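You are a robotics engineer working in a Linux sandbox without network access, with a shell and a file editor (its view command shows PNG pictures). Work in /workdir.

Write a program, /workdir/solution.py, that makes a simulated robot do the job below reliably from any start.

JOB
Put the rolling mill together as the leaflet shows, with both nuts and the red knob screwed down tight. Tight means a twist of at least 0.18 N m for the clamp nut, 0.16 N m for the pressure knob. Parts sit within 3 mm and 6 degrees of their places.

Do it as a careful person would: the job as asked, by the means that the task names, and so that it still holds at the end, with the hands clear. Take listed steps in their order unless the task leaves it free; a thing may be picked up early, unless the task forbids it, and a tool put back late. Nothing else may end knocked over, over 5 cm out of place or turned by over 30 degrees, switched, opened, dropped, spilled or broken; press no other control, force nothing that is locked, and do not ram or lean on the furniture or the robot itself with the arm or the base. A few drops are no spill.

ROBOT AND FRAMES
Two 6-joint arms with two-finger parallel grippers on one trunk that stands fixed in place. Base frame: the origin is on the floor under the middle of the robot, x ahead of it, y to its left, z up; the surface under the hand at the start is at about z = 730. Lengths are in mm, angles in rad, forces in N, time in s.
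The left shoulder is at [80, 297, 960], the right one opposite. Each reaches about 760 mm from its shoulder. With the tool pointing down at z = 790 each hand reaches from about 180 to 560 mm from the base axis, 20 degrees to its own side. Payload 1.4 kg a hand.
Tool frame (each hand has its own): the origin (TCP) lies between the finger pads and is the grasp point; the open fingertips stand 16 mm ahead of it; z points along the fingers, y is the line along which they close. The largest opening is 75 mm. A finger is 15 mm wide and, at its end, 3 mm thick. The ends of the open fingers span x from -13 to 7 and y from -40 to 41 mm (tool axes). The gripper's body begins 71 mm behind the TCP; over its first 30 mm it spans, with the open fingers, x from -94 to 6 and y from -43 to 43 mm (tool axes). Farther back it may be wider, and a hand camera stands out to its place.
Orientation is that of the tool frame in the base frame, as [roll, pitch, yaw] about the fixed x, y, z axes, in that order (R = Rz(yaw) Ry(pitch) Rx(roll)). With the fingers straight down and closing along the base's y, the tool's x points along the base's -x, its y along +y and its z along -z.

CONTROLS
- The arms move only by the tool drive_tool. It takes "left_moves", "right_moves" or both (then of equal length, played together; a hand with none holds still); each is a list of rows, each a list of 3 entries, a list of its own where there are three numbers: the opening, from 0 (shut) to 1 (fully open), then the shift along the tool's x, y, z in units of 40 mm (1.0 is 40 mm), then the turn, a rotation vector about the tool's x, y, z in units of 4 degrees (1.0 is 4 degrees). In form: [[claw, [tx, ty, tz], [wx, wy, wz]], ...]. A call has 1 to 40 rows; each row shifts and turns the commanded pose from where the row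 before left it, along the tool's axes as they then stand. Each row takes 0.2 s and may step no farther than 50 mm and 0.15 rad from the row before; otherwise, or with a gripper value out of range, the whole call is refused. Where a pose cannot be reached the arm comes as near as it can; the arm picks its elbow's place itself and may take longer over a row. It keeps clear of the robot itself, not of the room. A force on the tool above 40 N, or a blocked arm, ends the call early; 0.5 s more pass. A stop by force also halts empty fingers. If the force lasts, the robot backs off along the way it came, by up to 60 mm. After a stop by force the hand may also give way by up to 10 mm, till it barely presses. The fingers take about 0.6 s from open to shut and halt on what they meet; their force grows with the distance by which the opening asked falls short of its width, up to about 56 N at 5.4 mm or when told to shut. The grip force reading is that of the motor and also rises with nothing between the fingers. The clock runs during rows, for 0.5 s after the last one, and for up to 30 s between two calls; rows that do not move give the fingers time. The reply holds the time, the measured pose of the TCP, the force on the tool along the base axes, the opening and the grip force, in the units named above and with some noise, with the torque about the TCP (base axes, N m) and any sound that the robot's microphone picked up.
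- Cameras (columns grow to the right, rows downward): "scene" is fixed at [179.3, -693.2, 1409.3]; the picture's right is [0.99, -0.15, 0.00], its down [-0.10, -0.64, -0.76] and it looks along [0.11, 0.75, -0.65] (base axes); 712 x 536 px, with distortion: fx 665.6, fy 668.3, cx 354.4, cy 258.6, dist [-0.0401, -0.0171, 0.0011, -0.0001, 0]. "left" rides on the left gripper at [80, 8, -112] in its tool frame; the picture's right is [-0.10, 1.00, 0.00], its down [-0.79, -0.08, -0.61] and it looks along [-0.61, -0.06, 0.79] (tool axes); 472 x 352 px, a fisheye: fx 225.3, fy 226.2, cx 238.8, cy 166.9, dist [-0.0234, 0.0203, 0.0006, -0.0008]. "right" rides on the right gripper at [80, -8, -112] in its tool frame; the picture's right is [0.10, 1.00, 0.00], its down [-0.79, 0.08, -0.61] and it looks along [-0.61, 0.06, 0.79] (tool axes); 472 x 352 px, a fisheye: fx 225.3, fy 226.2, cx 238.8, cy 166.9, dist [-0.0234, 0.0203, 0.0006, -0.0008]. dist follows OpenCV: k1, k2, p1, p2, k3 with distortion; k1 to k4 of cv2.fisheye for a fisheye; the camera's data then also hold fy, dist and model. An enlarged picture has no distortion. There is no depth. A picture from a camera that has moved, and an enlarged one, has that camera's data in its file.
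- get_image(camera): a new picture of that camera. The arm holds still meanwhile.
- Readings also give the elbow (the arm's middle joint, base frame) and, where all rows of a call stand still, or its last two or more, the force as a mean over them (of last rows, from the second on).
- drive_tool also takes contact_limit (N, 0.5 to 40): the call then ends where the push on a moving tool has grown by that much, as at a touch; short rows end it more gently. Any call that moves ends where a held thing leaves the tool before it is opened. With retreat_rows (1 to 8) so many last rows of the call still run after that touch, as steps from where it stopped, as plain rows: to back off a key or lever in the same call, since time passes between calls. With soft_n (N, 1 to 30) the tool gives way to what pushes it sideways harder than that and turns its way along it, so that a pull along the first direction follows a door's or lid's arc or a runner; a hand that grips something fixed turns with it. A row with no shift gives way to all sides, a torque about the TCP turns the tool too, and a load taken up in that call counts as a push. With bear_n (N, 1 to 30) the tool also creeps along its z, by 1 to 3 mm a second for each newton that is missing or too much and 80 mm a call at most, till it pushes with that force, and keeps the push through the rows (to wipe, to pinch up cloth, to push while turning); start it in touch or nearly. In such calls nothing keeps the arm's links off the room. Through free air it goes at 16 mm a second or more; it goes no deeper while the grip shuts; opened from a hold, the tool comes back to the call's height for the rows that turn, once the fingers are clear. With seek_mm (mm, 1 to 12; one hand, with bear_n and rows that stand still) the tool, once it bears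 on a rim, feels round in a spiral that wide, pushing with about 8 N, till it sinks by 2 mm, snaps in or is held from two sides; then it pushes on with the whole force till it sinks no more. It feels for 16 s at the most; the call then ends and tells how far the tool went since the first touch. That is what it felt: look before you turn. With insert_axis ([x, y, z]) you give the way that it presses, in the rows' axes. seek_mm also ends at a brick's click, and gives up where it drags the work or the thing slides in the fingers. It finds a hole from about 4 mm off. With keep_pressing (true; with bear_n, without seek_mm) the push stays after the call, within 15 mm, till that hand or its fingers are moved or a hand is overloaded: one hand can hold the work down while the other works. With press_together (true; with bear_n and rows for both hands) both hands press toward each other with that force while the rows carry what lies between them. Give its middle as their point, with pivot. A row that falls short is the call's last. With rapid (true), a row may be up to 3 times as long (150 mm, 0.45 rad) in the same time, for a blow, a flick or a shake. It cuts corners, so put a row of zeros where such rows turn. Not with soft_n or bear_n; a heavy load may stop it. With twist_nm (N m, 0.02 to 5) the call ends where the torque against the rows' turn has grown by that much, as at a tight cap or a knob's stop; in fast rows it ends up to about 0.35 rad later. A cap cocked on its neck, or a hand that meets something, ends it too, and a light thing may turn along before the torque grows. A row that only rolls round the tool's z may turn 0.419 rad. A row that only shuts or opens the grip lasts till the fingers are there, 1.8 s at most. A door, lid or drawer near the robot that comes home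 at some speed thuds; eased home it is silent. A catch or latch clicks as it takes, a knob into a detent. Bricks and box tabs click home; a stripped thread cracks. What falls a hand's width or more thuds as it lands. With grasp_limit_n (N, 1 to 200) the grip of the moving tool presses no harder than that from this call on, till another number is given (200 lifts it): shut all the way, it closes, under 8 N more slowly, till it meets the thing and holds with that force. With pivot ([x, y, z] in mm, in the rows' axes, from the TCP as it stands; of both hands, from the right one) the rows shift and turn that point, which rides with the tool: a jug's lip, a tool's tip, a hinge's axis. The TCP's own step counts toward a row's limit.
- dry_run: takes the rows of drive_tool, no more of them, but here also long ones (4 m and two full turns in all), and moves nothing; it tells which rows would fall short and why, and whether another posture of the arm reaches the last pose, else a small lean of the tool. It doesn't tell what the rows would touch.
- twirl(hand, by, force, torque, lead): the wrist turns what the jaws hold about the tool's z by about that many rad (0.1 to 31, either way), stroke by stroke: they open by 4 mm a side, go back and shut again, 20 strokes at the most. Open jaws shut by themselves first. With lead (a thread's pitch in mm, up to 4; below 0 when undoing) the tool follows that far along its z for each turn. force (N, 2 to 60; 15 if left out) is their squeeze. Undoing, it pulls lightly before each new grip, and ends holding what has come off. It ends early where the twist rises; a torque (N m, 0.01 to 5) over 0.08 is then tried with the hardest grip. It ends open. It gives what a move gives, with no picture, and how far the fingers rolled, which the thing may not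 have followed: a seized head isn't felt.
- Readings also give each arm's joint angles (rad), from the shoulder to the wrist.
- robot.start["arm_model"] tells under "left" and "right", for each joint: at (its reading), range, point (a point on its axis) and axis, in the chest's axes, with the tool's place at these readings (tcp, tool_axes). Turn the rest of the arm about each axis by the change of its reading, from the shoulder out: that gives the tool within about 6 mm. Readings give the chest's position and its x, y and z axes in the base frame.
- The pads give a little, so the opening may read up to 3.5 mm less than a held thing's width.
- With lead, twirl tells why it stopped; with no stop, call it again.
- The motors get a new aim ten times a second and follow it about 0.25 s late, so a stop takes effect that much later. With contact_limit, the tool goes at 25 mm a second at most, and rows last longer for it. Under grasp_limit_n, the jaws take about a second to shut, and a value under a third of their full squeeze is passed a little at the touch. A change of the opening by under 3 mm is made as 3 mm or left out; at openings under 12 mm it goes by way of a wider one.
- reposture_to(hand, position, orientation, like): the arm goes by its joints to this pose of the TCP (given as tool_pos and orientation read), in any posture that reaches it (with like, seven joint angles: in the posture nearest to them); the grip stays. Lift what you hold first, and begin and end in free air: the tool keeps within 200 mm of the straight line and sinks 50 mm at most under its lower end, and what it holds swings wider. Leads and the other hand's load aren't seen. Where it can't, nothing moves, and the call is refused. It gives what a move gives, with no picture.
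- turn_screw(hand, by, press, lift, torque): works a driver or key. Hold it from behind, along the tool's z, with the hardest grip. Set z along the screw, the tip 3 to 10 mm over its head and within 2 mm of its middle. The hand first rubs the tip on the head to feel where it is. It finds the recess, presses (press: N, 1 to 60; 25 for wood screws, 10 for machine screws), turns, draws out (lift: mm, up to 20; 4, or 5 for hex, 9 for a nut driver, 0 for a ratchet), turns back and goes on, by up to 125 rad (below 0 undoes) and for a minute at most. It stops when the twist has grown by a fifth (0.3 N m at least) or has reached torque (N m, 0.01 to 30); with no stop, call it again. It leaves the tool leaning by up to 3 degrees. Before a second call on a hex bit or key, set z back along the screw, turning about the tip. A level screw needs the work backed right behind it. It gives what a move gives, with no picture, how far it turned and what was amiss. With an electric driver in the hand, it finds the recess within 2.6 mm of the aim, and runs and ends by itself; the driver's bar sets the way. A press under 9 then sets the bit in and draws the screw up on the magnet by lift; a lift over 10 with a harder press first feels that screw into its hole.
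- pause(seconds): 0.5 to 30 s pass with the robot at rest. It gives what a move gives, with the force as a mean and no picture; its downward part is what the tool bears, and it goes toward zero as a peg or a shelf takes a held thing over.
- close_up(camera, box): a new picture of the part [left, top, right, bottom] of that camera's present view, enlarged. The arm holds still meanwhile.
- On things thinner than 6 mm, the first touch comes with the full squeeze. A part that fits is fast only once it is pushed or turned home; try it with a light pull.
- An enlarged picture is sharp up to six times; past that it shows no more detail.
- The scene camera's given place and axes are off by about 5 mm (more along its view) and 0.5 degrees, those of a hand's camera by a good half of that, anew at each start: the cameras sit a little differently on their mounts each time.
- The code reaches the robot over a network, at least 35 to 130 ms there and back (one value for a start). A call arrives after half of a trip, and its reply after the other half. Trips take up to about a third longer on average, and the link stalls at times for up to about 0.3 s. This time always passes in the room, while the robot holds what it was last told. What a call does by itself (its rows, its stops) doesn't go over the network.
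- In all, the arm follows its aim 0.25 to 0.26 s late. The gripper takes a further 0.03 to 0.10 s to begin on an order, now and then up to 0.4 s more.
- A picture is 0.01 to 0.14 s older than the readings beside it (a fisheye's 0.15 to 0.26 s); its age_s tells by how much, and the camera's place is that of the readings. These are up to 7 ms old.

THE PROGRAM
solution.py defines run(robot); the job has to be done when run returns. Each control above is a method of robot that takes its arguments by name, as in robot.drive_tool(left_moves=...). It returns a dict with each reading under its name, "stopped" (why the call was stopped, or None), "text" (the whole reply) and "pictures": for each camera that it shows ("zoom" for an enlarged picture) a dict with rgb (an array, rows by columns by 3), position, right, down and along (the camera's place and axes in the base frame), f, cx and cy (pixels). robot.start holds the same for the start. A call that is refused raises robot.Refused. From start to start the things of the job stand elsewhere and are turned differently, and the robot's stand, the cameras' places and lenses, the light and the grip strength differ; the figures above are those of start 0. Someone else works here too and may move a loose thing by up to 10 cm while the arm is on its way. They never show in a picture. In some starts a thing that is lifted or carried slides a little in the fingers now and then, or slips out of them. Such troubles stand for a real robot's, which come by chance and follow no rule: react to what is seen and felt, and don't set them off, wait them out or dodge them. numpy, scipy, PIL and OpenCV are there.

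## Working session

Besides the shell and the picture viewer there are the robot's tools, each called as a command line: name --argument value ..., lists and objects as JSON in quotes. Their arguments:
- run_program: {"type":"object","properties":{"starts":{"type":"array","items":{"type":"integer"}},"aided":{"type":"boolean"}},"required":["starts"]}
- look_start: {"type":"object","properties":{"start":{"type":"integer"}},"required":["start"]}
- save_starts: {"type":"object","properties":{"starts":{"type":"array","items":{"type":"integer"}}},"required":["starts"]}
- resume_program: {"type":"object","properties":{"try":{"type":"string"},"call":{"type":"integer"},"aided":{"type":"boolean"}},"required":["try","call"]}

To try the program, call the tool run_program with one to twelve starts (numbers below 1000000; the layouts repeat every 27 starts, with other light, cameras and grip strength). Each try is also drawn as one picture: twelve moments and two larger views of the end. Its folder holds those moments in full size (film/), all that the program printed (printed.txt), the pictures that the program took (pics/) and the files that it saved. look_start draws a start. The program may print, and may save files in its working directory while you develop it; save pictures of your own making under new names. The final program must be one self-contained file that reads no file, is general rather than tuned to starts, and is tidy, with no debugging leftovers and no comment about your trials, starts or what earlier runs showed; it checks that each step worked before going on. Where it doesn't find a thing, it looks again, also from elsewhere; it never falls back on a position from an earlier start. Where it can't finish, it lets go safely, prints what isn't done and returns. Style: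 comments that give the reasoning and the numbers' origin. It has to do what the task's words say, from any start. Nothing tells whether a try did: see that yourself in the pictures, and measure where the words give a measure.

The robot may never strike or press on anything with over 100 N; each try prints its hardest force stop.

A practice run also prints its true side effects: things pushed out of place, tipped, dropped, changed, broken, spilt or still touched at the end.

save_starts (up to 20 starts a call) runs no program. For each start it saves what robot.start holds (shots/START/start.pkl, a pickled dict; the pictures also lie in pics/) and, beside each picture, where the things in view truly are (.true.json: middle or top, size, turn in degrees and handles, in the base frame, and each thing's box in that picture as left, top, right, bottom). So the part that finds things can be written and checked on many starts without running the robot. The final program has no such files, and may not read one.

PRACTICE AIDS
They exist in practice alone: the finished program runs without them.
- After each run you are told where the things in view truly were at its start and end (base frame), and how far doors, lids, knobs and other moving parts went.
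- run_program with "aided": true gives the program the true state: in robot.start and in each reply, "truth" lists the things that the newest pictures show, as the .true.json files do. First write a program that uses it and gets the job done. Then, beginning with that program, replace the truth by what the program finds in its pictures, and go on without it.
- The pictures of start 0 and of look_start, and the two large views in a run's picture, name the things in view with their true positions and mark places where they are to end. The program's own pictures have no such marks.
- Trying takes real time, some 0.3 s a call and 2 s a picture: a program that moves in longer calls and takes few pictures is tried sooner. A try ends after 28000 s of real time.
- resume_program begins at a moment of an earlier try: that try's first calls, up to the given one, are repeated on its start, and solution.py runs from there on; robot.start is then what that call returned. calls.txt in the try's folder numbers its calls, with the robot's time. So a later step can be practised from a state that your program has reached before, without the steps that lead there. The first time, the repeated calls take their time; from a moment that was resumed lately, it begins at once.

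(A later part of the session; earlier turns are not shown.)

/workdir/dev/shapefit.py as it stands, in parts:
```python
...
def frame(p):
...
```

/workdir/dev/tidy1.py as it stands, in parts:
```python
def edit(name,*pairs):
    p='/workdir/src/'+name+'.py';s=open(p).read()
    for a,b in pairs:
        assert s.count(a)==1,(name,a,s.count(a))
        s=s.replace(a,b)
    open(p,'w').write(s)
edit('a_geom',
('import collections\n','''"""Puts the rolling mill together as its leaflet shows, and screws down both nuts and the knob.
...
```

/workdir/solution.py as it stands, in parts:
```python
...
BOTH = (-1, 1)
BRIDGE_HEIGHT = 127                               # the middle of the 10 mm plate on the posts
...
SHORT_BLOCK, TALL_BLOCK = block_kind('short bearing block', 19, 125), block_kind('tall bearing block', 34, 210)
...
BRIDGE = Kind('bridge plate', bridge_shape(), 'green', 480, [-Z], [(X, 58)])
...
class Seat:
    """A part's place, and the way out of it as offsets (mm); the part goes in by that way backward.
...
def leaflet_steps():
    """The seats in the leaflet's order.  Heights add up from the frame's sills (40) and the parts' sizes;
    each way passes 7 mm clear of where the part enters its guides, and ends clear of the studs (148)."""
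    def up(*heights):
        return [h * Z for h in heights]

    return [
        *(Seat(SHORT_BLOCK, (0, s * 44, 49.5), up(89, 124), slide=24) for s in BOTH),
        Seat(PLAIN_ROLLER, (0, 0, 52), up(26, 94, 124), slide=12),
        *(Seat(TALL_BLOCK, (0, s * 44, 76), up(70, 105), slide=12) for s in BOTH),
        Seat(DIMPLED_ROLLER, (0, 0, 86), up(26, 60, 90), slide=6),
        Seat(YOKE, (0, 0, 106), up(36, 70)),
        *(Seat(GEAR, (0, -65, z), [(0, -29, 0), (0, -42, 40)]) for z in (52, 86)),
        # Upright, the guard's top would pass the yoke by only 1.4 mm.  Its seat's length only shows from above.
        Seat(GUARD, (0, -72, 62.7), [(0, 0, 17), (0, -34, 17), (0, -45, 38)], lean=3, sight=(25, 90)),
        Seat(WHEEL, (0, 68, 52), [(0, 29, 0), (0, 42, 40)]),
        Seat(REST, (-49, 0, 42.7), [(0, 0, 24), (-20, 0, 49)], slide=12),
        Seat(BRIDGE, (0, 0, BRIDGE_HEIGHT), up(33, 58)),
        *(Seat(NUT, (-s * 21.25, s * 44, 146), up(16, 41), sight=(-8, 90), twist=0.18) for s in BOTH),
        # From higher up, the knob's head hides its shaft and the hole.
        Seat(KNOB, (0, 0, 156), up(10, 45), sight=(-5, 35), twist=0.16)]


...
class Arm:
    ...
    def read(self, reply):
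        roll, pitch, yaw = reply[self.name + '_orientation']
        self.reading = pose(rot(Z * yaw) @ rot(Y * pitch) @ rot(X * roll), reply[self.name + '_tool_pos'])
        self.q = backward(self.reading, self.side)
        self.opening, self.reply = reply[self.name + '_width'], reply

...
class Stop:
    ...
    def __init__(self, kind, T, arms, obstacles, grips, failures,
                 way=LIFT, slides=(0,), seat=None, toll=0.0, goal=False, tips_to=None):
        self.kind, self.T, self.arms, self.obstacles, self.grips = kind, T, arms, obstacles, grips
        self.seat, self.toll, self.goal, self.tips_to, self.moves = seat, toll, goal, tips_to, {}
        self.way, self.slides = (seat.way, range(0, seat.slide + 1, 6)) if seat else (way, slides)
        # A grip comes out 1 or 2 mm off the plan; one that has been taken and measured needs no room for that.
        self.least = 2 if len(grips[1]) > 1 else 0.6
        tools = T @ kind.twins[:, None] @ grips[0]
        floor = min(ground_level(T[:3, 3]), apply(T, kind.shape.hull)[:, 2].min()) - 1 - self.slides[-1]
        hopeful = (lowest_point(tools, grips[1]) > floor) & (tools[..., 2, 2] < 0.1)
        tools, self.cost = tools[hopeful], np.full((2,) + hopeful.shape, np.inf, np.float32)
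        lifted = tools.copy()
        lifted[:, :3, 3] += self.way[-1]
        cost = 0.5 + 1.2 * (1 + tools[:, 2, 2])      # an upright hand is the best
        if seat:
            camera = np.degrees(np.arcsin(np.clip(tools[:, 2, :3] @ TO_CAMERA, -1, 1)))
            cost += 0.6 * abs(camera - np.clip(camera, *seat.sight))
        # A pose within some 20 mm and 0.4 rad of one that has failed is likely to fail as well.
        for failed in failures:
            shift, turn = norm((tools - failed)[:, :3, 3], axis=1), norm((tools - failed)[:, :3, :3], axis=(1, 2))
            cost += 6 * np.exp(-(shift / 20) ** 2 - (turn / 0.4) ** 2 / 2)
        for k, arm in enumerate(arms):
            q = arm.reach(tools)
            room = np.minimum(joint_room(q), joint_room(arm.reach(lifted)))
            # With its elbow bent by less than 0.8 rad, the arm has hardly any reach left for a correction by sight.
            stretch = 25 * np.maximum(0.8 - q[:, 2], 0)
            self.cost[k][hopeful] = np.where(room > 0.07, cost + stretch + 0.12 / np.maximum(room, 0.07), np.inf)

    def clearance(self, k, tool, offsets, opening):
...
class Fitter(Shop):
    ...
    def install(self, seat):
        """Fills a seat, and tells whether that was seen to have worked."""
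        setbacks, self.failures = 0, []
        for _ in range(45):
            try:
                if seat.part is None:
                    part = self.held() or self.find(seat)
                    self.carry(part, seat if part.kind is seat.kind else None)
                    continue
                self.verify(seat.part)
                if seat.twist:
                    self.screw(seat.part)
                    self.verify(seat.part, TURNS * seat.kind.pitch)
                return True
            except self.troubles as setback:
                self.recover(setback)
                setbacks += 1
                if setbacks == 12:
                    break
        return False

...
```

```bash
cd /workdir && sed -n 150,186p src/c_parts.py && grep -n "TO_CAMERA" src/*.py
```

```text
def block_kind(name, height, grams):
    return Kind(name, block_shape(height), 'yellow', grams, (-Z, Z, Y, X), [(Y, 24.1), (X, 35.8), (Z, height)])


SHORT_BLOCK, TALL_BLOCK = block_kind('short bearing block', 19, 125), block_kind('tall bearing block', 34, 210)
PLAIN_ROLLER = Kind('plain roller', roller_shape(BOTH), 'grey', 560, [-Z], [(X, 34)], axis=Y)
DIMPLED_ROLLER = Kind('dimpled roller', roller_shape([-1]), 'dark', 570, [-Z], [(X, 34)], flip=False, axis=Y)
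YOKE = Kind('pressure yoke', yoke_shape(), 'grey', 480, (-Z, Z, X, Y), [(X, 25.8), (Z, 26)])
GEAR = Kind('steel gear', gear_shape(), 'grey', 100, (-Z, Y), [(X, 37.2), (Y, 14.1)], axis=Y)
GUARD = Kind('gear guard', guard_shape(), 'yellow', 60, (-Z, -Y, Y, X, Z), [(X, 51.8), (Y, 28)], flip=False)
WHEEL = Kind('hand wheel', wheel_shape(), 'dark', 150, (Y, -Z), [(X, 70.8), (Y, 10.2)], axis=Y, steady=1)
# Between the mill and the robot there may be room for the hand within only 10 degrees.
REST = Kind('feed rest', rest_shape(), 'grey', 130, (-Z, Z, (1, 0, -0.22), (0, 1, -0.43)),
            [(Y, 55.8), (X, 33.8)], grip_step=7.5)
BRIDGE = Kind('bridge plate', bridge_shape(), 'green', 480, [-Z], [(X, 58)])
NUT = Kind('clamp nut', nut_shape(), 'grey', 40, (-Z, Z, X, (1, 0, 1), (1, 0, -1)), [(X, 24.2), (Z, 15.2)],
           flip=False, axis=Z, steady=3)
KNOB = Kind('pressure knob', knob_shape(), 'red', 60, ((0.883, 0.366, -0.293), Z), [(X, 36)], flip=False, axis=Z)
NUT.head, KNOB.head = 3.0, 19.5                   # the middle of the head that is turned, along the part's z
NUT.pitch, KNOB.pitch = 1.0, 1.5                  # mm that a turn takes it down
TURNS = 6.2                                       # from where a thread catches to where it is tight


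class Seat:
    """A part's place, and the way out of it as offsets (mm); the part goes in by that way backward.
    slide is how far it may be left to sink in its guides where the hand cannot follow it down;
    lean is by how many degrees it is tipped toward the gear side, about its foot's edge, until it is let go;
    sight is from how many degrees above the level the hand's camera has to look to line it up well."""

    def __init__(self, kind, place, way, slide=0, lean=0, sight=(-90, 90), twist=None):
        self.kind, self.T, self.way, self.slide, self.twist = kind, pose(p=place), np.array(way, float), slide, twist
        self.lean = turned(np.eye(4), rot_x(lean), place + kind.shape.low * (Y + Z))
        self.sight, self.part = sight, None


def leaflet_steps():
    """The seats in the leaflet's order.  Heights add up from the frame's sills (40) and the parts' sizes;
src/f_plan.py:10:TO_CAMERA = unit(np.array([80, 0, -120]))         # from between the pads, in the tool's axes
src/f_plan.py:127:            camera = np.degrees(np.arcsin(np.clip(tools[:, 2, :3] @ TO_CAMERA, -1, 1)))
src/g_shop.py:35:              for T in slide_into_place(OPEN_FINGERS, pose(p=depth * TO_CAMERA), views[0], 7)]
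```

```bash
cd /workdir && diff -r dev/src036 src; cat dev/build.py
```

```text
diff -r dev/src036/f_find.py src/f_find.py
227,228c227,228
<     plain = [guess for k, guess in enumerate(ranked)
<              if guess.plain and all(overlap(guess, other) < 0.45 for other in ranked[:k])]
---
>     plain = [guess for k, guess in enumerate(ranked) if guess.plain
>              and all(other.match < guess.match - 0.25 or overlap(guess, other) < 0.45 for other in ranked[:k])]
diff -r dev/src036/h_work.py src/h_work.py
18a19
>         self.frame_shifts = [np.zeros(6)]         # how far off its first place the frame seemed at each visit
196c197,199
<         shape = BRIDGED_FRAME if seat.twist else FRAME
---
>         shape, just_come = BRIDGED_FRAME if seat.twist else FRAME, arm.base is arm.usual_base
>         if just_come:                               # the frame stands loose, and may have been shifted
>             arm.base = inv(nudged(HERE, np.median(self.frame_shifts[-5:], 0))) @ arm.base
207c210
<         if match < 0.4 and length > 250:            # the frame stands loose, and may have been shifted
---
>         if match < 0.4 and length > 250:
211a215,216
>             if just_come:
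>                 self.frame_shifts.append(offset(arm.usual_base @ inv(arm.base), HERE) * [1, 1, 0, 0, 0, 1])
232c237
<         self.watch(arm, part, 25 if self.failures else 10)
---
>         self.watch(arm, part, 25 if self.failures or part.seat else 10)
341c346
<             there = self.advance(arm, shifted(goal, aside), way)
---
>             start, there = arm.tool(), self.advance(arm, shifted(goal, aside), way)
348c353
<             arm.glide(hover @ inv(part.grip), 4)
---
>             arm.glide(start, 4)
import sys,glob,re
text=''.join(open(f).read() for f in sorted(glob.glob('/workdir/src/*.py')))
if len(sys.argv)>1: text+='\n\n'+open(f'/workdir/dev/{sys.argv[1]}.py').read().replace('__CFG__',open('/workdir/dev/cfg.json').read().strip())
else:
    text=text.replace('def note(*words):\n    pass\n\n\n','')
    text=re.sub(r"^ *note\('.*\n",'',text,flags=re.M)
open('/workdir/solution.py','w').write(text);compile(text,'solution.py','exec');print(text.count('\n'),'lines')
```

```bash
cd /workdir && cat > /tmp/e.py <<'EOF'
exec(open('/workdir/dev/tidy1.py').read().split("edit('a_geom'")[0])
edit('c_parts',
("""        *(Seat(SHORT_BLOCK, (0, s * 44, 49.5), up(89, 124), slide=24) for s in BOTH),
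""","""        # A level look doesn't show where along the rollers' axis a block hangs over its guides.
        *(Seat(SHORT_BLOCK, (0, s * 44, 49.5), up(89, 124), slide=24, sight=(8, 90)) for s in BOTH),
"""),
("up(70, 105), slide=12) for s in BOTH","up(70, 105), slide=12, sight=(8, 90)) for s in BOTH"),
("""        Seat(BRIDGE, (0, 0, BRIDGE_HEIGHT), up(33, 58)),
""","""        # From straight above, the plate hides the frame.
        Seat(BRIDGE, (0, 0, BRIDGE_HEIGHT), up(33, 58), sight=(-90, 60)),
"""))
edit('f_plan',
("""            # With its elbow bent by less than 0.8 rad, the arm has hardly any reach left for a correction by sight.
            stretch = 25 * np.maximum(0.8 - q[:, 2], 0)
""","""            # With its elbow bent by less than 0.8 rad, the arm has hardly any reach left for a correction by sight.
            # Each failure is a reason to ask for more.
            stretch = 25 * np.maximum(0.8 + 0.15 * min(len(failures), 2) - q[:, 2], 0)
"""))
edit('h_work',("for _ in range(45):","for _ in range(70):"),("if setbacks == 12:","if setbacks == 18:"))
EOF
python /tmp/e.py && python dev/build.py && awk 'length>120' solution.py; grep -n "note(" solution.py; sed -n 1,30p dev/mock.py
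```

```text
2551 lines
"""Offline smoke test: ideal sight, backlash joints, no contact.  python dev/mock.py RUN [first] [fault]"""
import sys;sys.path.insert(0,'/workdir/dev')
import lib,types,traceback
from st import *
G=lib.__dict__
class World:
    Refused=RuntimeError
    def __init__(s): s.clock=0;s.calls=0
    def reply(s,stopped=None):
        r=dict(stopped=stopped,text='the commanded pose is now the measured one' if stopped else '',clock=s.clock)
        for a in s.A.values():
            T=forward(a.q,a.side)[0];n=a.name
            r.update({n+'_tool_pos':T[:3,3].tolist(),n+'_orientation':[math.atan2(T[2,1],T[2,2]),-math.asin(T[2,0]),math.atan2(T[1,0],T[0,0])],n+'_width':a.w,n+'_joint angles':[0]*7,n+'_ft_torque':[0,0,0],n+'_force':[0,0,0]})
        return r
    def tool(s,a): return a.base@forward(a.q+a.offsets,a.side)[0]
    def drive_tool(s,left_moves=None,right_moves=None,twist_nm=None,**k):
        a=s.A['left' if left_moves else 'right'];rows=left_moves or right_moves;s.calls+=1;assert len(rows)<=40;had=a.held
        for claw,t,w in rows:
            assert norm(t)*40<=50 and np.radians(4*norm(w))<=.15 and 0<=claw<=1
            a.cmd=a.cmd@pose(rot(np.radians(4*np.array(w))),40*np.array(t));s.clock+=.2
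            q=backward(a.cmd,a.side);assert np.isfinite(q).all()
            if joint_room(q)<-.01: print('   OUT OF REACH',q)
            sag=EMPTY_SAG
            if had and a.held and claw*75<a.w and not(len(rows)==2 and claw==0):
                h=(a.base@forward(a.q+a.offsets+np.vstack([np.zeros(6),1e-4*np.eye(6)]),a.side)[0]@a.grip)[:,2,3];sag=sag+(h[1:]-h[0])/1e-4*9.81e-6*a.held.kind.grams/SPRING
            was=s.tool(a);a.q=np.clip(a.q,q-sag-FRICTION*.8,q-sag+FRICTION*.8);T=s.tool(a);w=claw*75
            if a.held and a.held.on is not None:
                a.held.turns-=rotvec(T[:3,:3]@was[:3,:3].T)[2]/6.283;a.held.T=shifted(a.held.on.T,-min(a.held.turns,6)*a.held.kind.pitch*Z)
                if a.held.turns>6 and twist_nm: a.cmd=forward(a.q,a.side)[0];return s.reply('the torque grew by the amount asked')
            elif a.held and w<a.w:
```

```bash
cd /workdir && sed -i "s/# A level look doesn't show where along the rollers' axis a block hangs over its guides./# A level look hardly shows whether a block hangs short of its guides or beyond them./" src/c_parts.py && python dev/build.py && (OMP_NUM_THREADS=1 Q=1 timeout 550 python dev/mock.py 23 0 0.0015 > /tmp/m23.txt 2>&1 & OMP_NUM_THREADS=1 Q=1 timeout 550 python dev/mock.py 14 > /tmp/m14.txt 2>&1; wait; tail -n 6 /tmp/m23.txt /tmp/m14.txt)
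```

```text
2551 lines
==> /tmp/m23.txt <==
15 pressure knob ok cpu 3 sim 252
True
True
True
total sim 1546.4000000001606 calls 819
MB 169

==> /tmp/m14.txt <==
15 pressure knob ok cpu 8 sim 314
True
True
True
total sim 1787.4000000001934 calls 956
MB 197
```

```bash
cd /workdir && sed -n 1,480p solution.py
```

```text
"""Puts the rolling mill together as its leaflet shows, and screws down both nuts and the knob.

The arms are soft and their readings are some mm and degrees off, while the parts fit within about 1 mm.
So everything goes by sight: the hand cameras fit edge models of the parts and of the mill's frame to
enlarged pictures, and a part is lined up against the frame as one and the same camera sees them both.

The file goes from the general to the particular: geometry, pictures, the kit, the arms, obstacles,
finding parts, choosing grips, the workplace, and the assembly itself with run() at its end.
"""

import collections
import contextlib
import functools
import itertools
import math

import cv2
import numpy as np
from scipy.optimize import least_squares
from scipy.spatial import ConvexHull, cKDTree
from scipy.spatial.distance import cdist

# ----------------------------------------------------------------------------------------------
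# Rigid motions.  A pose is a 4x4 matrix in mm; rot_x, rot_y and rot_z take degrees.
# ----------------------------------------------------------------------------------------------

X, Y, Z = np.eye(3)
norm = np.linalg.norm


def unit(v):
    return np.asarray(v, float) / max(norm(v), 1e-12)


def rot(vector):
    """Rotation matrix of a rotation vector (rad)."""
    return cv2.Rodrigues(np.asarray(vector, float))[0]


def rotvec(R):
    """Rotation vector of a rotation matrix; exact also for very small turns."""
    w = np.array([R[2, 1] - R[1, 2], R[0, 2] - R[2, 0], R[1, 0] - R[0, 1]]) / 2
    s, c = norm(w), (R[0, 0] + R[1, 1] + R[2, 2] - 1) / 2
    if c < -0.99:
        return cv2.Rodrigues(np.ascontiguousarray(R[:3, :3]))[0].ravel()
    return w * (math.atan2(s, c) / s) if s > 1e-12 else w


def nearest_rotation(M):
    u, _, vt = np.linalg.svd(M)
    return u @ vt


def rot_x(deg):
    return rot(X * math.radians(deg))


def rot_y(deg):
    return rot(Y * math.radians(deg))


def rot_z(deg):
    return rot(Z * math.radians(deg))


def swing(a, b):
    """The least rotation that takes direction a to direction b."""
    a, b = unit(a), unit(b)
    w = np.cross(a, b)
    if norm(w) < 1e-9:
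        return np.eye(3) if a @ b > 0 else rot(math.pi * unit(np.cross(a, [0.36, 0.48, 0.8])))
    return rot(unit(w) * math.atan2(norm(w), a @ b))


def pose(R=None, p=None):
    T = np.eye(4)
    if R is not None:
        T[:3, :3] = R
    if p is not None:
        T[:3, 3] = p
    return T


def inv(T):
    return pose(T[:3, :3].T, -T[:3, :3].T @ T[:3, 3])


def apply(T, points):
    return np.asarray(points) @ T[:3, :3].T + T[:3, 3]


def shifted(T, by):
    return pose(T[:3, :3], T[:3, 3] + by)


def turned(T, R, about):
    return pose(R @ T[:3, :3], about + R @ (T[:3, 3] - about))


def gap(A, B):
    """Distance (mm) and angle (degrees) between two poses."""
    return norm(A[:3, 3] - B[:3, 3]), math.degrees(norm(rotvec(A[:3, :3].T @ B[:3, :3])))


def between(A, B, s):
    return pose(A[:3, :3] @ rot(s * rotvec(A[:3, :3].T @ B[:3, :3])), A[:3, 3] + s * (B[:3, 3] - A[:3, 3]))


# ----------------------------------------------------------------------------------------------
# Shapes: unions of convex pieces, with the edges that a camera can see on them.
# ----------------------------------------------------------------------------------------------

def box(x0, x1, y0, y1, z0, z1):
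    return np.array(list(itertools.product((x0, x1), (y0, y1), (z0, z1))), float)


def rounded(corners, radius):
    """A box with all its edges rounded off, in steps of 18 degrees."""
    a = np.radians(np.arange(9, 360, 18))
    ring = radius / np.cos(a[0]) * np.c_[np.cos(a), np.sin(a), 0 * a]
    inner = corners - radius * np.sign(corners - corners.mean(0))
    return np.vstack([corner + np.roll(ring, k, 1) for corner in inner for k in range(3)])


def lathe(profile, axis=2, at=(0, 0, 0), sides=24):
    """Convex body of revolution about y or z from (radius, place along the axis) pairs."""
    a = np.arange(sides) * 2 * np.pi / sides
    rings = np.vstack([np.c_[r * np.cos(a), r * np.sin(a), np.full(sides, h)] for r, h in profile])
    return (rings[:, [0, 2, 1]] if axis == 1 else rings) + at


def prism(outline, y0, y1):
    """Convex outline in the x-z plane, drawn out along y."""
    return np.array([(x, y, z) for x, z in outline for y in (y0, y1)], float)


def walls(x0, x1, y0, y1, z0, z1, thick):
    return [box(x0, x0 + thick, y0, y1, z0, z1), box(x1 - thick, x1, y0, y1, z0, z1),
            box(x0 + thick, x1 - thick, y0, y0 + thick, z0, z1), box(x0 + thick, x1 - thick, y1 - thick, y1, z0, z1)]


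def circle(radius, centre, normal):
    """A line drawn on a face (the rim of a hole): its points and the face's normal."""
    return lathe([(radius, 0)]) @ swing(Z, normal).T + centre, np.asarray(normal, float)


class Shape:
    def __init__(self, pieces, lines=(), step=1.5):
        self.pieces, self.lines, planes, edges = [], list(lines), [], []
        for points in pieces:
            hull = ConvexHull(points)
            eq = hull.equations
            self.pieces.append(points[hull.vertices])
            planes.append(eq[np.unique(np.round(eq, 5) + 0.0, axis=0, return_index=True)[1]])
            for i, (corners, others) in enumerate(zip(hull.simplices, hull.neighbors)):
                for k, j in enumerate(others):
                    if i < j and eq[i, :3] @ eq[j, :3] < 0.9999:
                        edges.append((points[corners[k - 1]], points[corners[k - 2]], eq[i, :3], eq[j, :3]))
        self.first = np.cumsum([0] + [len(p) for p in planes[:-1]])
        self.planes = np.vstack(planes).astype(np.float32)
        self.corners = np.vstack(self.pieces)
        self.hull = self.corners[ConvexHull(self.corners).vertices]
        self.low, self.high = self.corners.min(0), self.corners.max(0)
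        self.middle = (self.low + self.high) / 2
        self.radius = norm(self.hull - self.middle, axis=1).max()
        edges += [(a, b, n, n) for loop, n in lines for a, b in zip(loop, np.roll(loop, 1, 0))]
        self._sample_edges(edges, step)
        self.sketches = {}

    def _sample_edges(self, edges, step):
        rows = []
        for a, b, n1, n2 in edges:
            length = norm(b - a)
            n = max(1, round(length / step))
            rows += [np.r_[a + (b - a) * (i + 0.5) / n, (b - a) / length, n1, n2, length / n] for i in range(n)]
        rows = np.array(rows)
        point, along, n1, n2 = rows[:, :3], rows[:, 3:6], rows[:, 6:9], rows[:, 9:12]
        # Where pieces join, an edge may be buried or lie in a flat face: see how much of a small
        # ring round it is inside the body.  Half means flat, all means buried.
        a = (np.arange(24) + 0.5) * np.pi / 12
        side = np.cross(along, n1)
        filled = np.mean([self.distance(point + 0.1 * (np.cos(t) * n1 + np.sin(t) * side)) < 1e-3 for t in a], 0)
        bend = (n1 * n2).sum(1)
        drawn, curved = bend > 0.9999, (bend > 0.93) & (bend <= 0.9999)
        keep = np.where(drawn | curved, filled < 0.55, (abs(filled - 0.5) > 0.05) & (filled < 0.9))
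        keep &= ~curved | (self.distance(point + 0.1 * (n1 + n2)) > 0.05)
        self.point, self.along, self.n1, self.n2 = point[keep], along[keep], n1[keep], n2[keep]
        self.length, self.curved = rows[keep, 12], curved[keep]

    def distance(self, points):
        """Signed distance to the body; a little too small off its edges and corners."""
        d = self.planes[:, :3] @ np.asarray(points, np.float32).T + self.planes[:, 3:]
        return np.maximum.reduceat(d, self.first).min(0)

    def skin(self):
        """Points about 4 mm apart all over the body, for telling how near it comes to other things."""
        grid = np.stack(np.meshgrid(*(np.linspace(a + 0.2, b - 0.2, 2 + int((b - a) / 5))
                                      for a, b in zip(self.low, self.high))), -1).reshape(-1, 3)
        points = np.vstack([self.corners, self.point, grid[abs(self.distance(grid) + 1.5) < 1.5]])
        return points[np.unique(np.floor(points / 4), axis=0, return_index=True)[1]]

    def hides(self, eye, points, slack=0.03):
        """Which of the points the body hides from the eye (both in the body's frame)."""
        ray = points - eye
        t = np.clip(ray @ (self.middle - eye) / (ray * ray).sum(1), 0, 1)
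        near = np.flatnonzero(norm(eye + ray * t[:, None] - self.middle, axis=1) < self.radius)
        hidden = np.zeros(len(points), bool)
        if len(near):
            height = (self.planes[:, :3] @ eye + self.planes[:, 3] + slack).astype(np.float32)[:, None]
            rate = self.planes[:, :3] @ ray[near].T.astype(np.float32) + np.float32(1e-9)
            with np.errstate(divide='ignore', invalid='ignore'):
                t = -height / rate
            enter = np.maximum.reduceat(np.where(rate < 0, t, 0), self.first)
            leave = np.minimum.reduceat(np.where(rate > 0, t, 1), self.first)
            hidden[near] = (enter < np.minimum(leave, 1)).any(0)
        return hidden

    def seen_edges(self, eye, limit=400):
        """Edge samples that the eye sees, and whether each lies on an outline."""
        sight = eye - self.point
        f1, f2 = (self.n1 * sight).sum(1) > 0, (self.n2 * sight).sum(1) > 0
        index = np.flatnonzero(np.where(self.curved, f1 != f2, f1 | f2))
        if len(index) > 2 * limit:
            index = index[np.linspace(0, len(index) - 1, 2 * limit).astype(int)]
        index = index[~self.hides(eye, self.point[index])]
        return index, f1[index] != f2[index]

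    def sketch(self, direction):
        """The look from afar, kept for directions 10 degrees apart: points on edges, the same a step along
        their edges and points spread over the outline's area; then that edge length and that area."""
        key = tuple(np.round(6 * direction).astype(int))
        if key not in self.sketches:
            sight = unit(np.add(key, 0.01))
            eye = self.middle + 400 * sight
            index, outline = self.seen_edges(eye, 10000)
            foreshortening = norm(np.cross(self.along[index], sight), axis=1)
            total = np.cumsum(self.length[index] * np.where(outline, 1, 0.6) * foreshortening)
            index = index[np.searchsorted(total, (np.arange(80) + 0.5) * total[-1] / 80)]
            across = np.linspace(-self.radius, self.radius, 30)
            grid = self.middle + np.array([(a, b, 0) for a in across for b in across]) @ swing(Z, sight).T
            grid = grid[self.hides(eye, 2 * grid - eye)]
            inner = grid[np.linspace(0, len(grid) - 1, 80).astype(int)]
            self.sketches[key] = (np.vstack([self.point[index], self.point[index] + self.along[index], inner]),
                                  total[-1], len(grid) * (across[1] - across[0]) ** 2)
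        return self.sketches[key]


# ----------------------------------------------------------------------------------------------
# Pictures, and fitting a shape's edges to them.
# ----------------------------------------------------------------------------------------------

def camera_pose(picture):
    axes = np.array([picture['right'], picture['down'], picture['along']]).T
    return pose(nearest_rotation(axes), picture['position'])


class View:
    """An enlarged (so undistorted) picture, where it was taken from, and what blocks its sight."""

    def __init__(self, picture, T=None):
        self.rgb = picture['rgb']
        self.T = camera_pose(picture) if T is None else T
        self.f, self.centre = picture['f'], np.array([picture['cx'], picture['cy']])
        self.size = np.array(self.rgb.shape[1::-1])
        self.blockers, self.maps = [], {}

    def move(self, by):
        self.T, self.blockers = by @ self.T, [(shape, by @ T) for shape, T in self.blockers]

    def slopes(self):
        """Gradients of the three colours, as shares of the brightness nearby so that dark parts count too."""
        smooth = cv2.GaussianBlur(self.rgb.astype(np.float32), (0, 0), 0.9)
        level = cv2.GaussianBlur(smooth, (0, 0), 4) + 30
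        return [cv2.Sobel(smooth, cv2.CV_32F, *d, scale=0.125) / level for d in ((1, 0), (0, 1))]

    def crests(self):
        """Weight and direction of edges, thinned to one pixel so that a strong one does not count as several."""
        gx, gy = self.slopes
        xx, yy, xy = (cv2.blur((a * b).mean(2), (3, 3)) for a, b in ((gx, gx), (gy, gy), (gx, gy)))
        strength = np.sqrt(np.hypot(xx - yy, 2 * xy))
        angle = np.arctan2(2 * xy, xx - yy) / 2
        u, v = np.meshgrid(*(np.arange(n, dtype=np.float32) for n in self.size))
        c, s = np.cos(angle), np.sin(angle)
        beside = np.maximum(*(cv2.remap(strength, u + k * c, v + k * s, cv2.INTER_LINEAR) for k in (-1, 1)))
        return edge_weight(strength) * (beside <= strength), angle

    def greens(self):
        """Where green paint shows: its green is 1.3 to 1.7 times its red, that of steel about 0.9 times."""
        red, green, _ = np.moveaxis(cv2.blur(self.rgb.astype(np.float32), (3, 3)) + 5, -1, 0)
        return green > 1.15 * red

    def project(self, points):
        x = (points - self.T[:3, 3]) @ self.T[:3, :3]
        return self.f * x[..., :2] / np.maximum(x[..., 2:], 1e-3) + self.centre

    def ray(self, pixel):
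        d = (np.asarray(pixel, float) - self.centre) / self.f
        return np.concatenate([d, np.ones(d.shape[:-1] + (1,))], -1) @ self.T[:3, :3].T

    def on_level(self, pixel, z):
        d = self.ray(pixel)
        return self.T[:3, 3] + d * (z - self.T[2, 3]) / d[..., 2:]

    def scale(self, point):
        """Pixels per mm at a point."""
        return self.f / max((point - self.T[:3, 3]) @ self.T[:3, 2], 1.0)

    def shows(self, points, border=3, blockers=None):
        pixel = self.project(points)
        ok = ((pixel > border) & (pixel < self.size - 1 - border)).all(1)
        for shape, T in self.blockers if blockers is None else blockers:
            back = inv(T)
            if ok.any():
                ok[ok] = ~shape.hides(apply(back, self.T[:3, 3]), apply(back, points[ok]))
        return ok

    def edges(self, shape, T, limit=400):
        """The shape's edge samples in sight: index, outline flag, pixel, unit normal, length in pixels."""
        index, outline = shape.seen_edges(apply(inv(T), self.T[:3, 3]), limit)
        points = apply(T, shape.point[index])
        pixel = self.project(points)
        way = self.project(points + 0.1 * shape.along[index] @ T[:3, :3].T) - pixel
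        stretch = norm(way, axis=1) + 1e-9
        ok = self.shows(points) & (stretch > 0.02 * self.scale(T[:3, 3]))
        normal = np.c_[-way[:, 1], way[:, 0]] / stretch[:, None]
        return index[ok], outline[ok], pixel[ok], normal[ok], (10 * stretch * shape.length[index])[ok]

    def profile(self, pixel, normal, offsets):
        """Strength of edges that run square to each normal, at the given offsets along it."""
        at = (pixel[:, None] + normal[:, None] * offsets[None, :, None]).astype(np.float32)
        gx, gy = (cv2.remap(g, at[..., 0], at[..., 1], cv2.INTER_LINEAR) for g in self.slopes)
        nx, ny = normal[:, 0, None, None], normal[:, 1, None, None]
        across, along = ((gx * nx + gy * ny) ** 2).mean(2), ((gy * nx - gx * ny) ** 2).mean(2)
        return np.sqrt(np.maximum(across - 3 * along, 0))

    def peaks(self, pixel, normal, reach, count=4):
        """Offsets and weights of the strongest edges within reach of each sample."""
        step = 0.7 if reach < 8 else 1.0
        offsets = np.arange(-math.ceil(reach / step) - 1, math.ceil(reach / step) + 2) * step
        g = self.profile(pixel, normal, offsets)
        left, mid, right = g[:, :-2], g[:, 1:-1], g[:, 2:]
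        height = np.where((mid > left) & (mid >= right), mid, 0)
        place = offsets[1:-1] + step * np.clip(0.5 * (left - right) / np.minimum(left - 2 * mid + right, -1e-9), -1, 1)
        best = np.argsort(-height, axis=1)[:, :count]
        return np.take_along_axis(place, best, 1), edge_weight(np.take_along_axis(height, best, 1))


def edge_weight(slope):
    """0 for grain (slopes under about 0.005 a pixel), 1 for a clear edge."""
    return slope ** 2 / (slope ** 2 + 0.012 ** 2)


def stiffness(mm, degrees, axes=np.eye(3)):
    """Inverse covariance of a pose (shift, then turn) that is known this well along these axes."""
    both = np.kron(np.eye(2), axes)
    return both @ np.diag(1 / np.r_[np.ones(3) * mm, np.ones(3) * np.radians(degrees)] ** 2) @ both.T


def offset(T, reference):
    return np.r_[T[:3, 3] - reference[:3, 3], rotvec(T[:3, :3] @ reference[:3, :3].T)]


def nudged(T, step):
    return pose(nearest_rotation(rot(step[3:]) @ T[:3, :3]), T[:3, 3] + step[:3])


def edge_terms(view, local, T, pixel, normal):
    """How far the samples lie along their normals from where they were, and that offset's Jacobian."""
    arm = local @ T[:3, :3].T
    x = (arm + T[:3, 3] - view.T[:3, 3]) @ view.T[:3, :3]
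    flat = x[:, :2] / x[:, 2:]
    moved = ((view.f * flat + view.centre - pixel) * normal).sum(1)
    pull = (view.f / x[:, 2:] * np.c_[normal, -(normal * flat).sum(1)]) @ view.T[:3, :3].T
    return moved, np.c_[pull, np.cross(arm, pull)]


def fit(shape, T, views, prior, reaches=(2.0, 1.0, 0.5), expected=None, limit=400):
    """Pose at which the shape's edges lie on the pictures' edges, and its inverse covariance.

    Each round looks for edges within a reach (mm) of the projected ones and solves with weights that
    fade with distance.  The prior ties the pose to the expected one where the pictures say little."""
    expected = T if expected is None else expected
    information = prior
    for reach in reaches:
        found = []
        for view in views:
            index, _, pixel, normal, length = view.edges(shape, T, limit)
            if len(index) > 4:
                pixels = max(2.5, reach * view.scale(T[:3, 3]))
                # Neighbouring samples share their errors, so about 12 pixels of edge count as one measure.
                found.append((view, shape.point[index], pixel, normal, np.minimum(length / 12, 1), pixels,
                              *view.peaks(pixel, normal, pixels)))
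        for width in (0.7, 0.5, 0.35, 0.25):
            information, pull = prior.copy(), -prior @ offset(T, expected)
            for view, local, pixel, normal, share, pixels, place, weight in found:
                moved, J = edge_terms(view, local, T, pixel, normal)
                miss = place - moved[:, None]
                sigma = max(0.8, width * pixels)
                like = weight * np.exp(-0.5 * (miss / sigma) ** 2)
                pick = like.argmax(1)[:, None]
                w = share * np.take_along_axis(like, pick, 1)[:, 0] / sigma ** 2
                information = information + (J.T * w) @ J
                pull += (J.T * w) @ np.take_along_axis(miss, pick, 1)[:, 0]
            T = nudged(T, np.linalg.solve(information, pull))
    return T, information


def edge_match(shape, T, view, slack=0.25, once=False):
    """Share of the shape's edge length in sight that has an edge within slack (mm), and that length in mm.

    With once, edges of the shape that fall on the same edge of the picture count as one."""
    index, outline, pixel, normal, length = view.edges(shape, T)
    if len(index) < 5:
        return 0.0, 0.0
    scale = view.scale(T[:3, 3])
    sigma = max(0.9, slack * scale)
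    place, weight = view.peaks(pixel, normal, 2 * sigma)
    like = weight * np.exp(-0.5 * (place / sigma) ** 2)
    if once:
        pixel = pixel + normal * np.take_along_axis(place, like.argmax(1)[:, None], 1)
        across, along = (way @ pixel.T - (way * pixel).sum(1)[:, None] for way in (normal, normal[:, ::-1] * [1, -1]))
        same = (abs(across) < sigma) & (abs(normal @ normal.T) > 0.98)
        length = length / np.maximum((same * np.maximum(1 - abs(along) / length, 0)).sum(1), 1)
    return np.average(like.max(1), weights=length * np.where(outline, 1, 0.6)), length.sum() / scale


def slide_into_place(shape, T, view, reach, rolls=(0,), count=1):
    """The best poses that differ from T by a turn of the camera: up to reach mm across the picture."""
    scale = view.scale(T[:3, 3])
    cell = max(2, round(reach * scale / 25))
    n = math.ceil(reach * scale / cell)
    maps = direction_maps(view, cell)
    eye, results = view.T[:3, 3], []
    for roll in rolls:
        rolled = turned(T, rot(unit(T[:3, 3] - eye) * math.radians(roll)), eye)
        _, outline, pixel, normal, length = view.edges(shape, rolled, 250)
        if len(pixel) > 4:
            score = sweep(maps, pixel / cell, normal, length * np.where(outline, 1, 0.6), n)
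            tops = np.argwhere(score == cv2.dilate(score, np.ones((3, 3))))
            results += [(score[i, j], rolled, np.array([j - n, i - n]) * cell) for i, j in tops]
    results.sort(key=lambda r: -r[0])
    middle = view.project(T[:3, 3])
    return [turned(R, swing(view.ray(middle), view.ray(middle + d)), eye) for _, R, d in results[:count]]


DIRECTIONS = 12


def direction_maps(view, cell):
    """For each of 12 edge directions, how surely such an edge is near; one value per cell of pixels."""
    if cell in view.maps:
        return view.maps[cell]
    weight, angle = view.crests
    shrink = np.array([[1 / cell, 0, 0], [0, 1 / cell, 0]])
    size = tuple(int(n / cell) + 1 for n in view.size)
    spread = np.ones((2 * round(cell / 2) + 1,) * 2)
    maps = []
    for k in range(DIRECTIONS):
        fits = weight * np.square(np.square(np.maximum(np.cos(2 * (angle - k * math.pi / DIRECTIONS)), 0)))
        small = cv2.warpAffine(cv2.dilate(fits.astype(np.float32), spread), shrink, size)
        maps.append(np.maximum(small, 0.6 * cv2.dilate(small, np.ones((3, 3)))))
    return view.maps.setdefault(cell, np.array(maps))


def sweep(maps, cells, normal, weight, n):
    """Mean of the direction maps under a set of edge samples, for all shifts of up to n cells."""
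    k = np.round(np.arctan2(normal[:, 1], normal[:, 0]) * DIRECTIONS / np.pi).astype(int) % DIRECTIONS
    u, v = np.round(cells).astype(int).T
    padded = np.pad(maps, ((0, 0), (n + 1, n + 1), (n + 1, n + 1)))
    windows = np.lib.stride_tricks.sliding_window_view(padded, (2 * n + 1, 2 * n + 1), (1, 2))
    return np.tensordot((weight / weight.sum()).astype(np.float32), windows[k, v + 1, u + 1], 1)


# ----------------------------------------------------------------------------------------------
# The kit, measured from close-up pictures.  Each part is drawn as it sits in the finished mill:
# x toward the back, y along the rollers toward the hand wheel, z up.
# ----------------------------------------------------------------------------------------------
```

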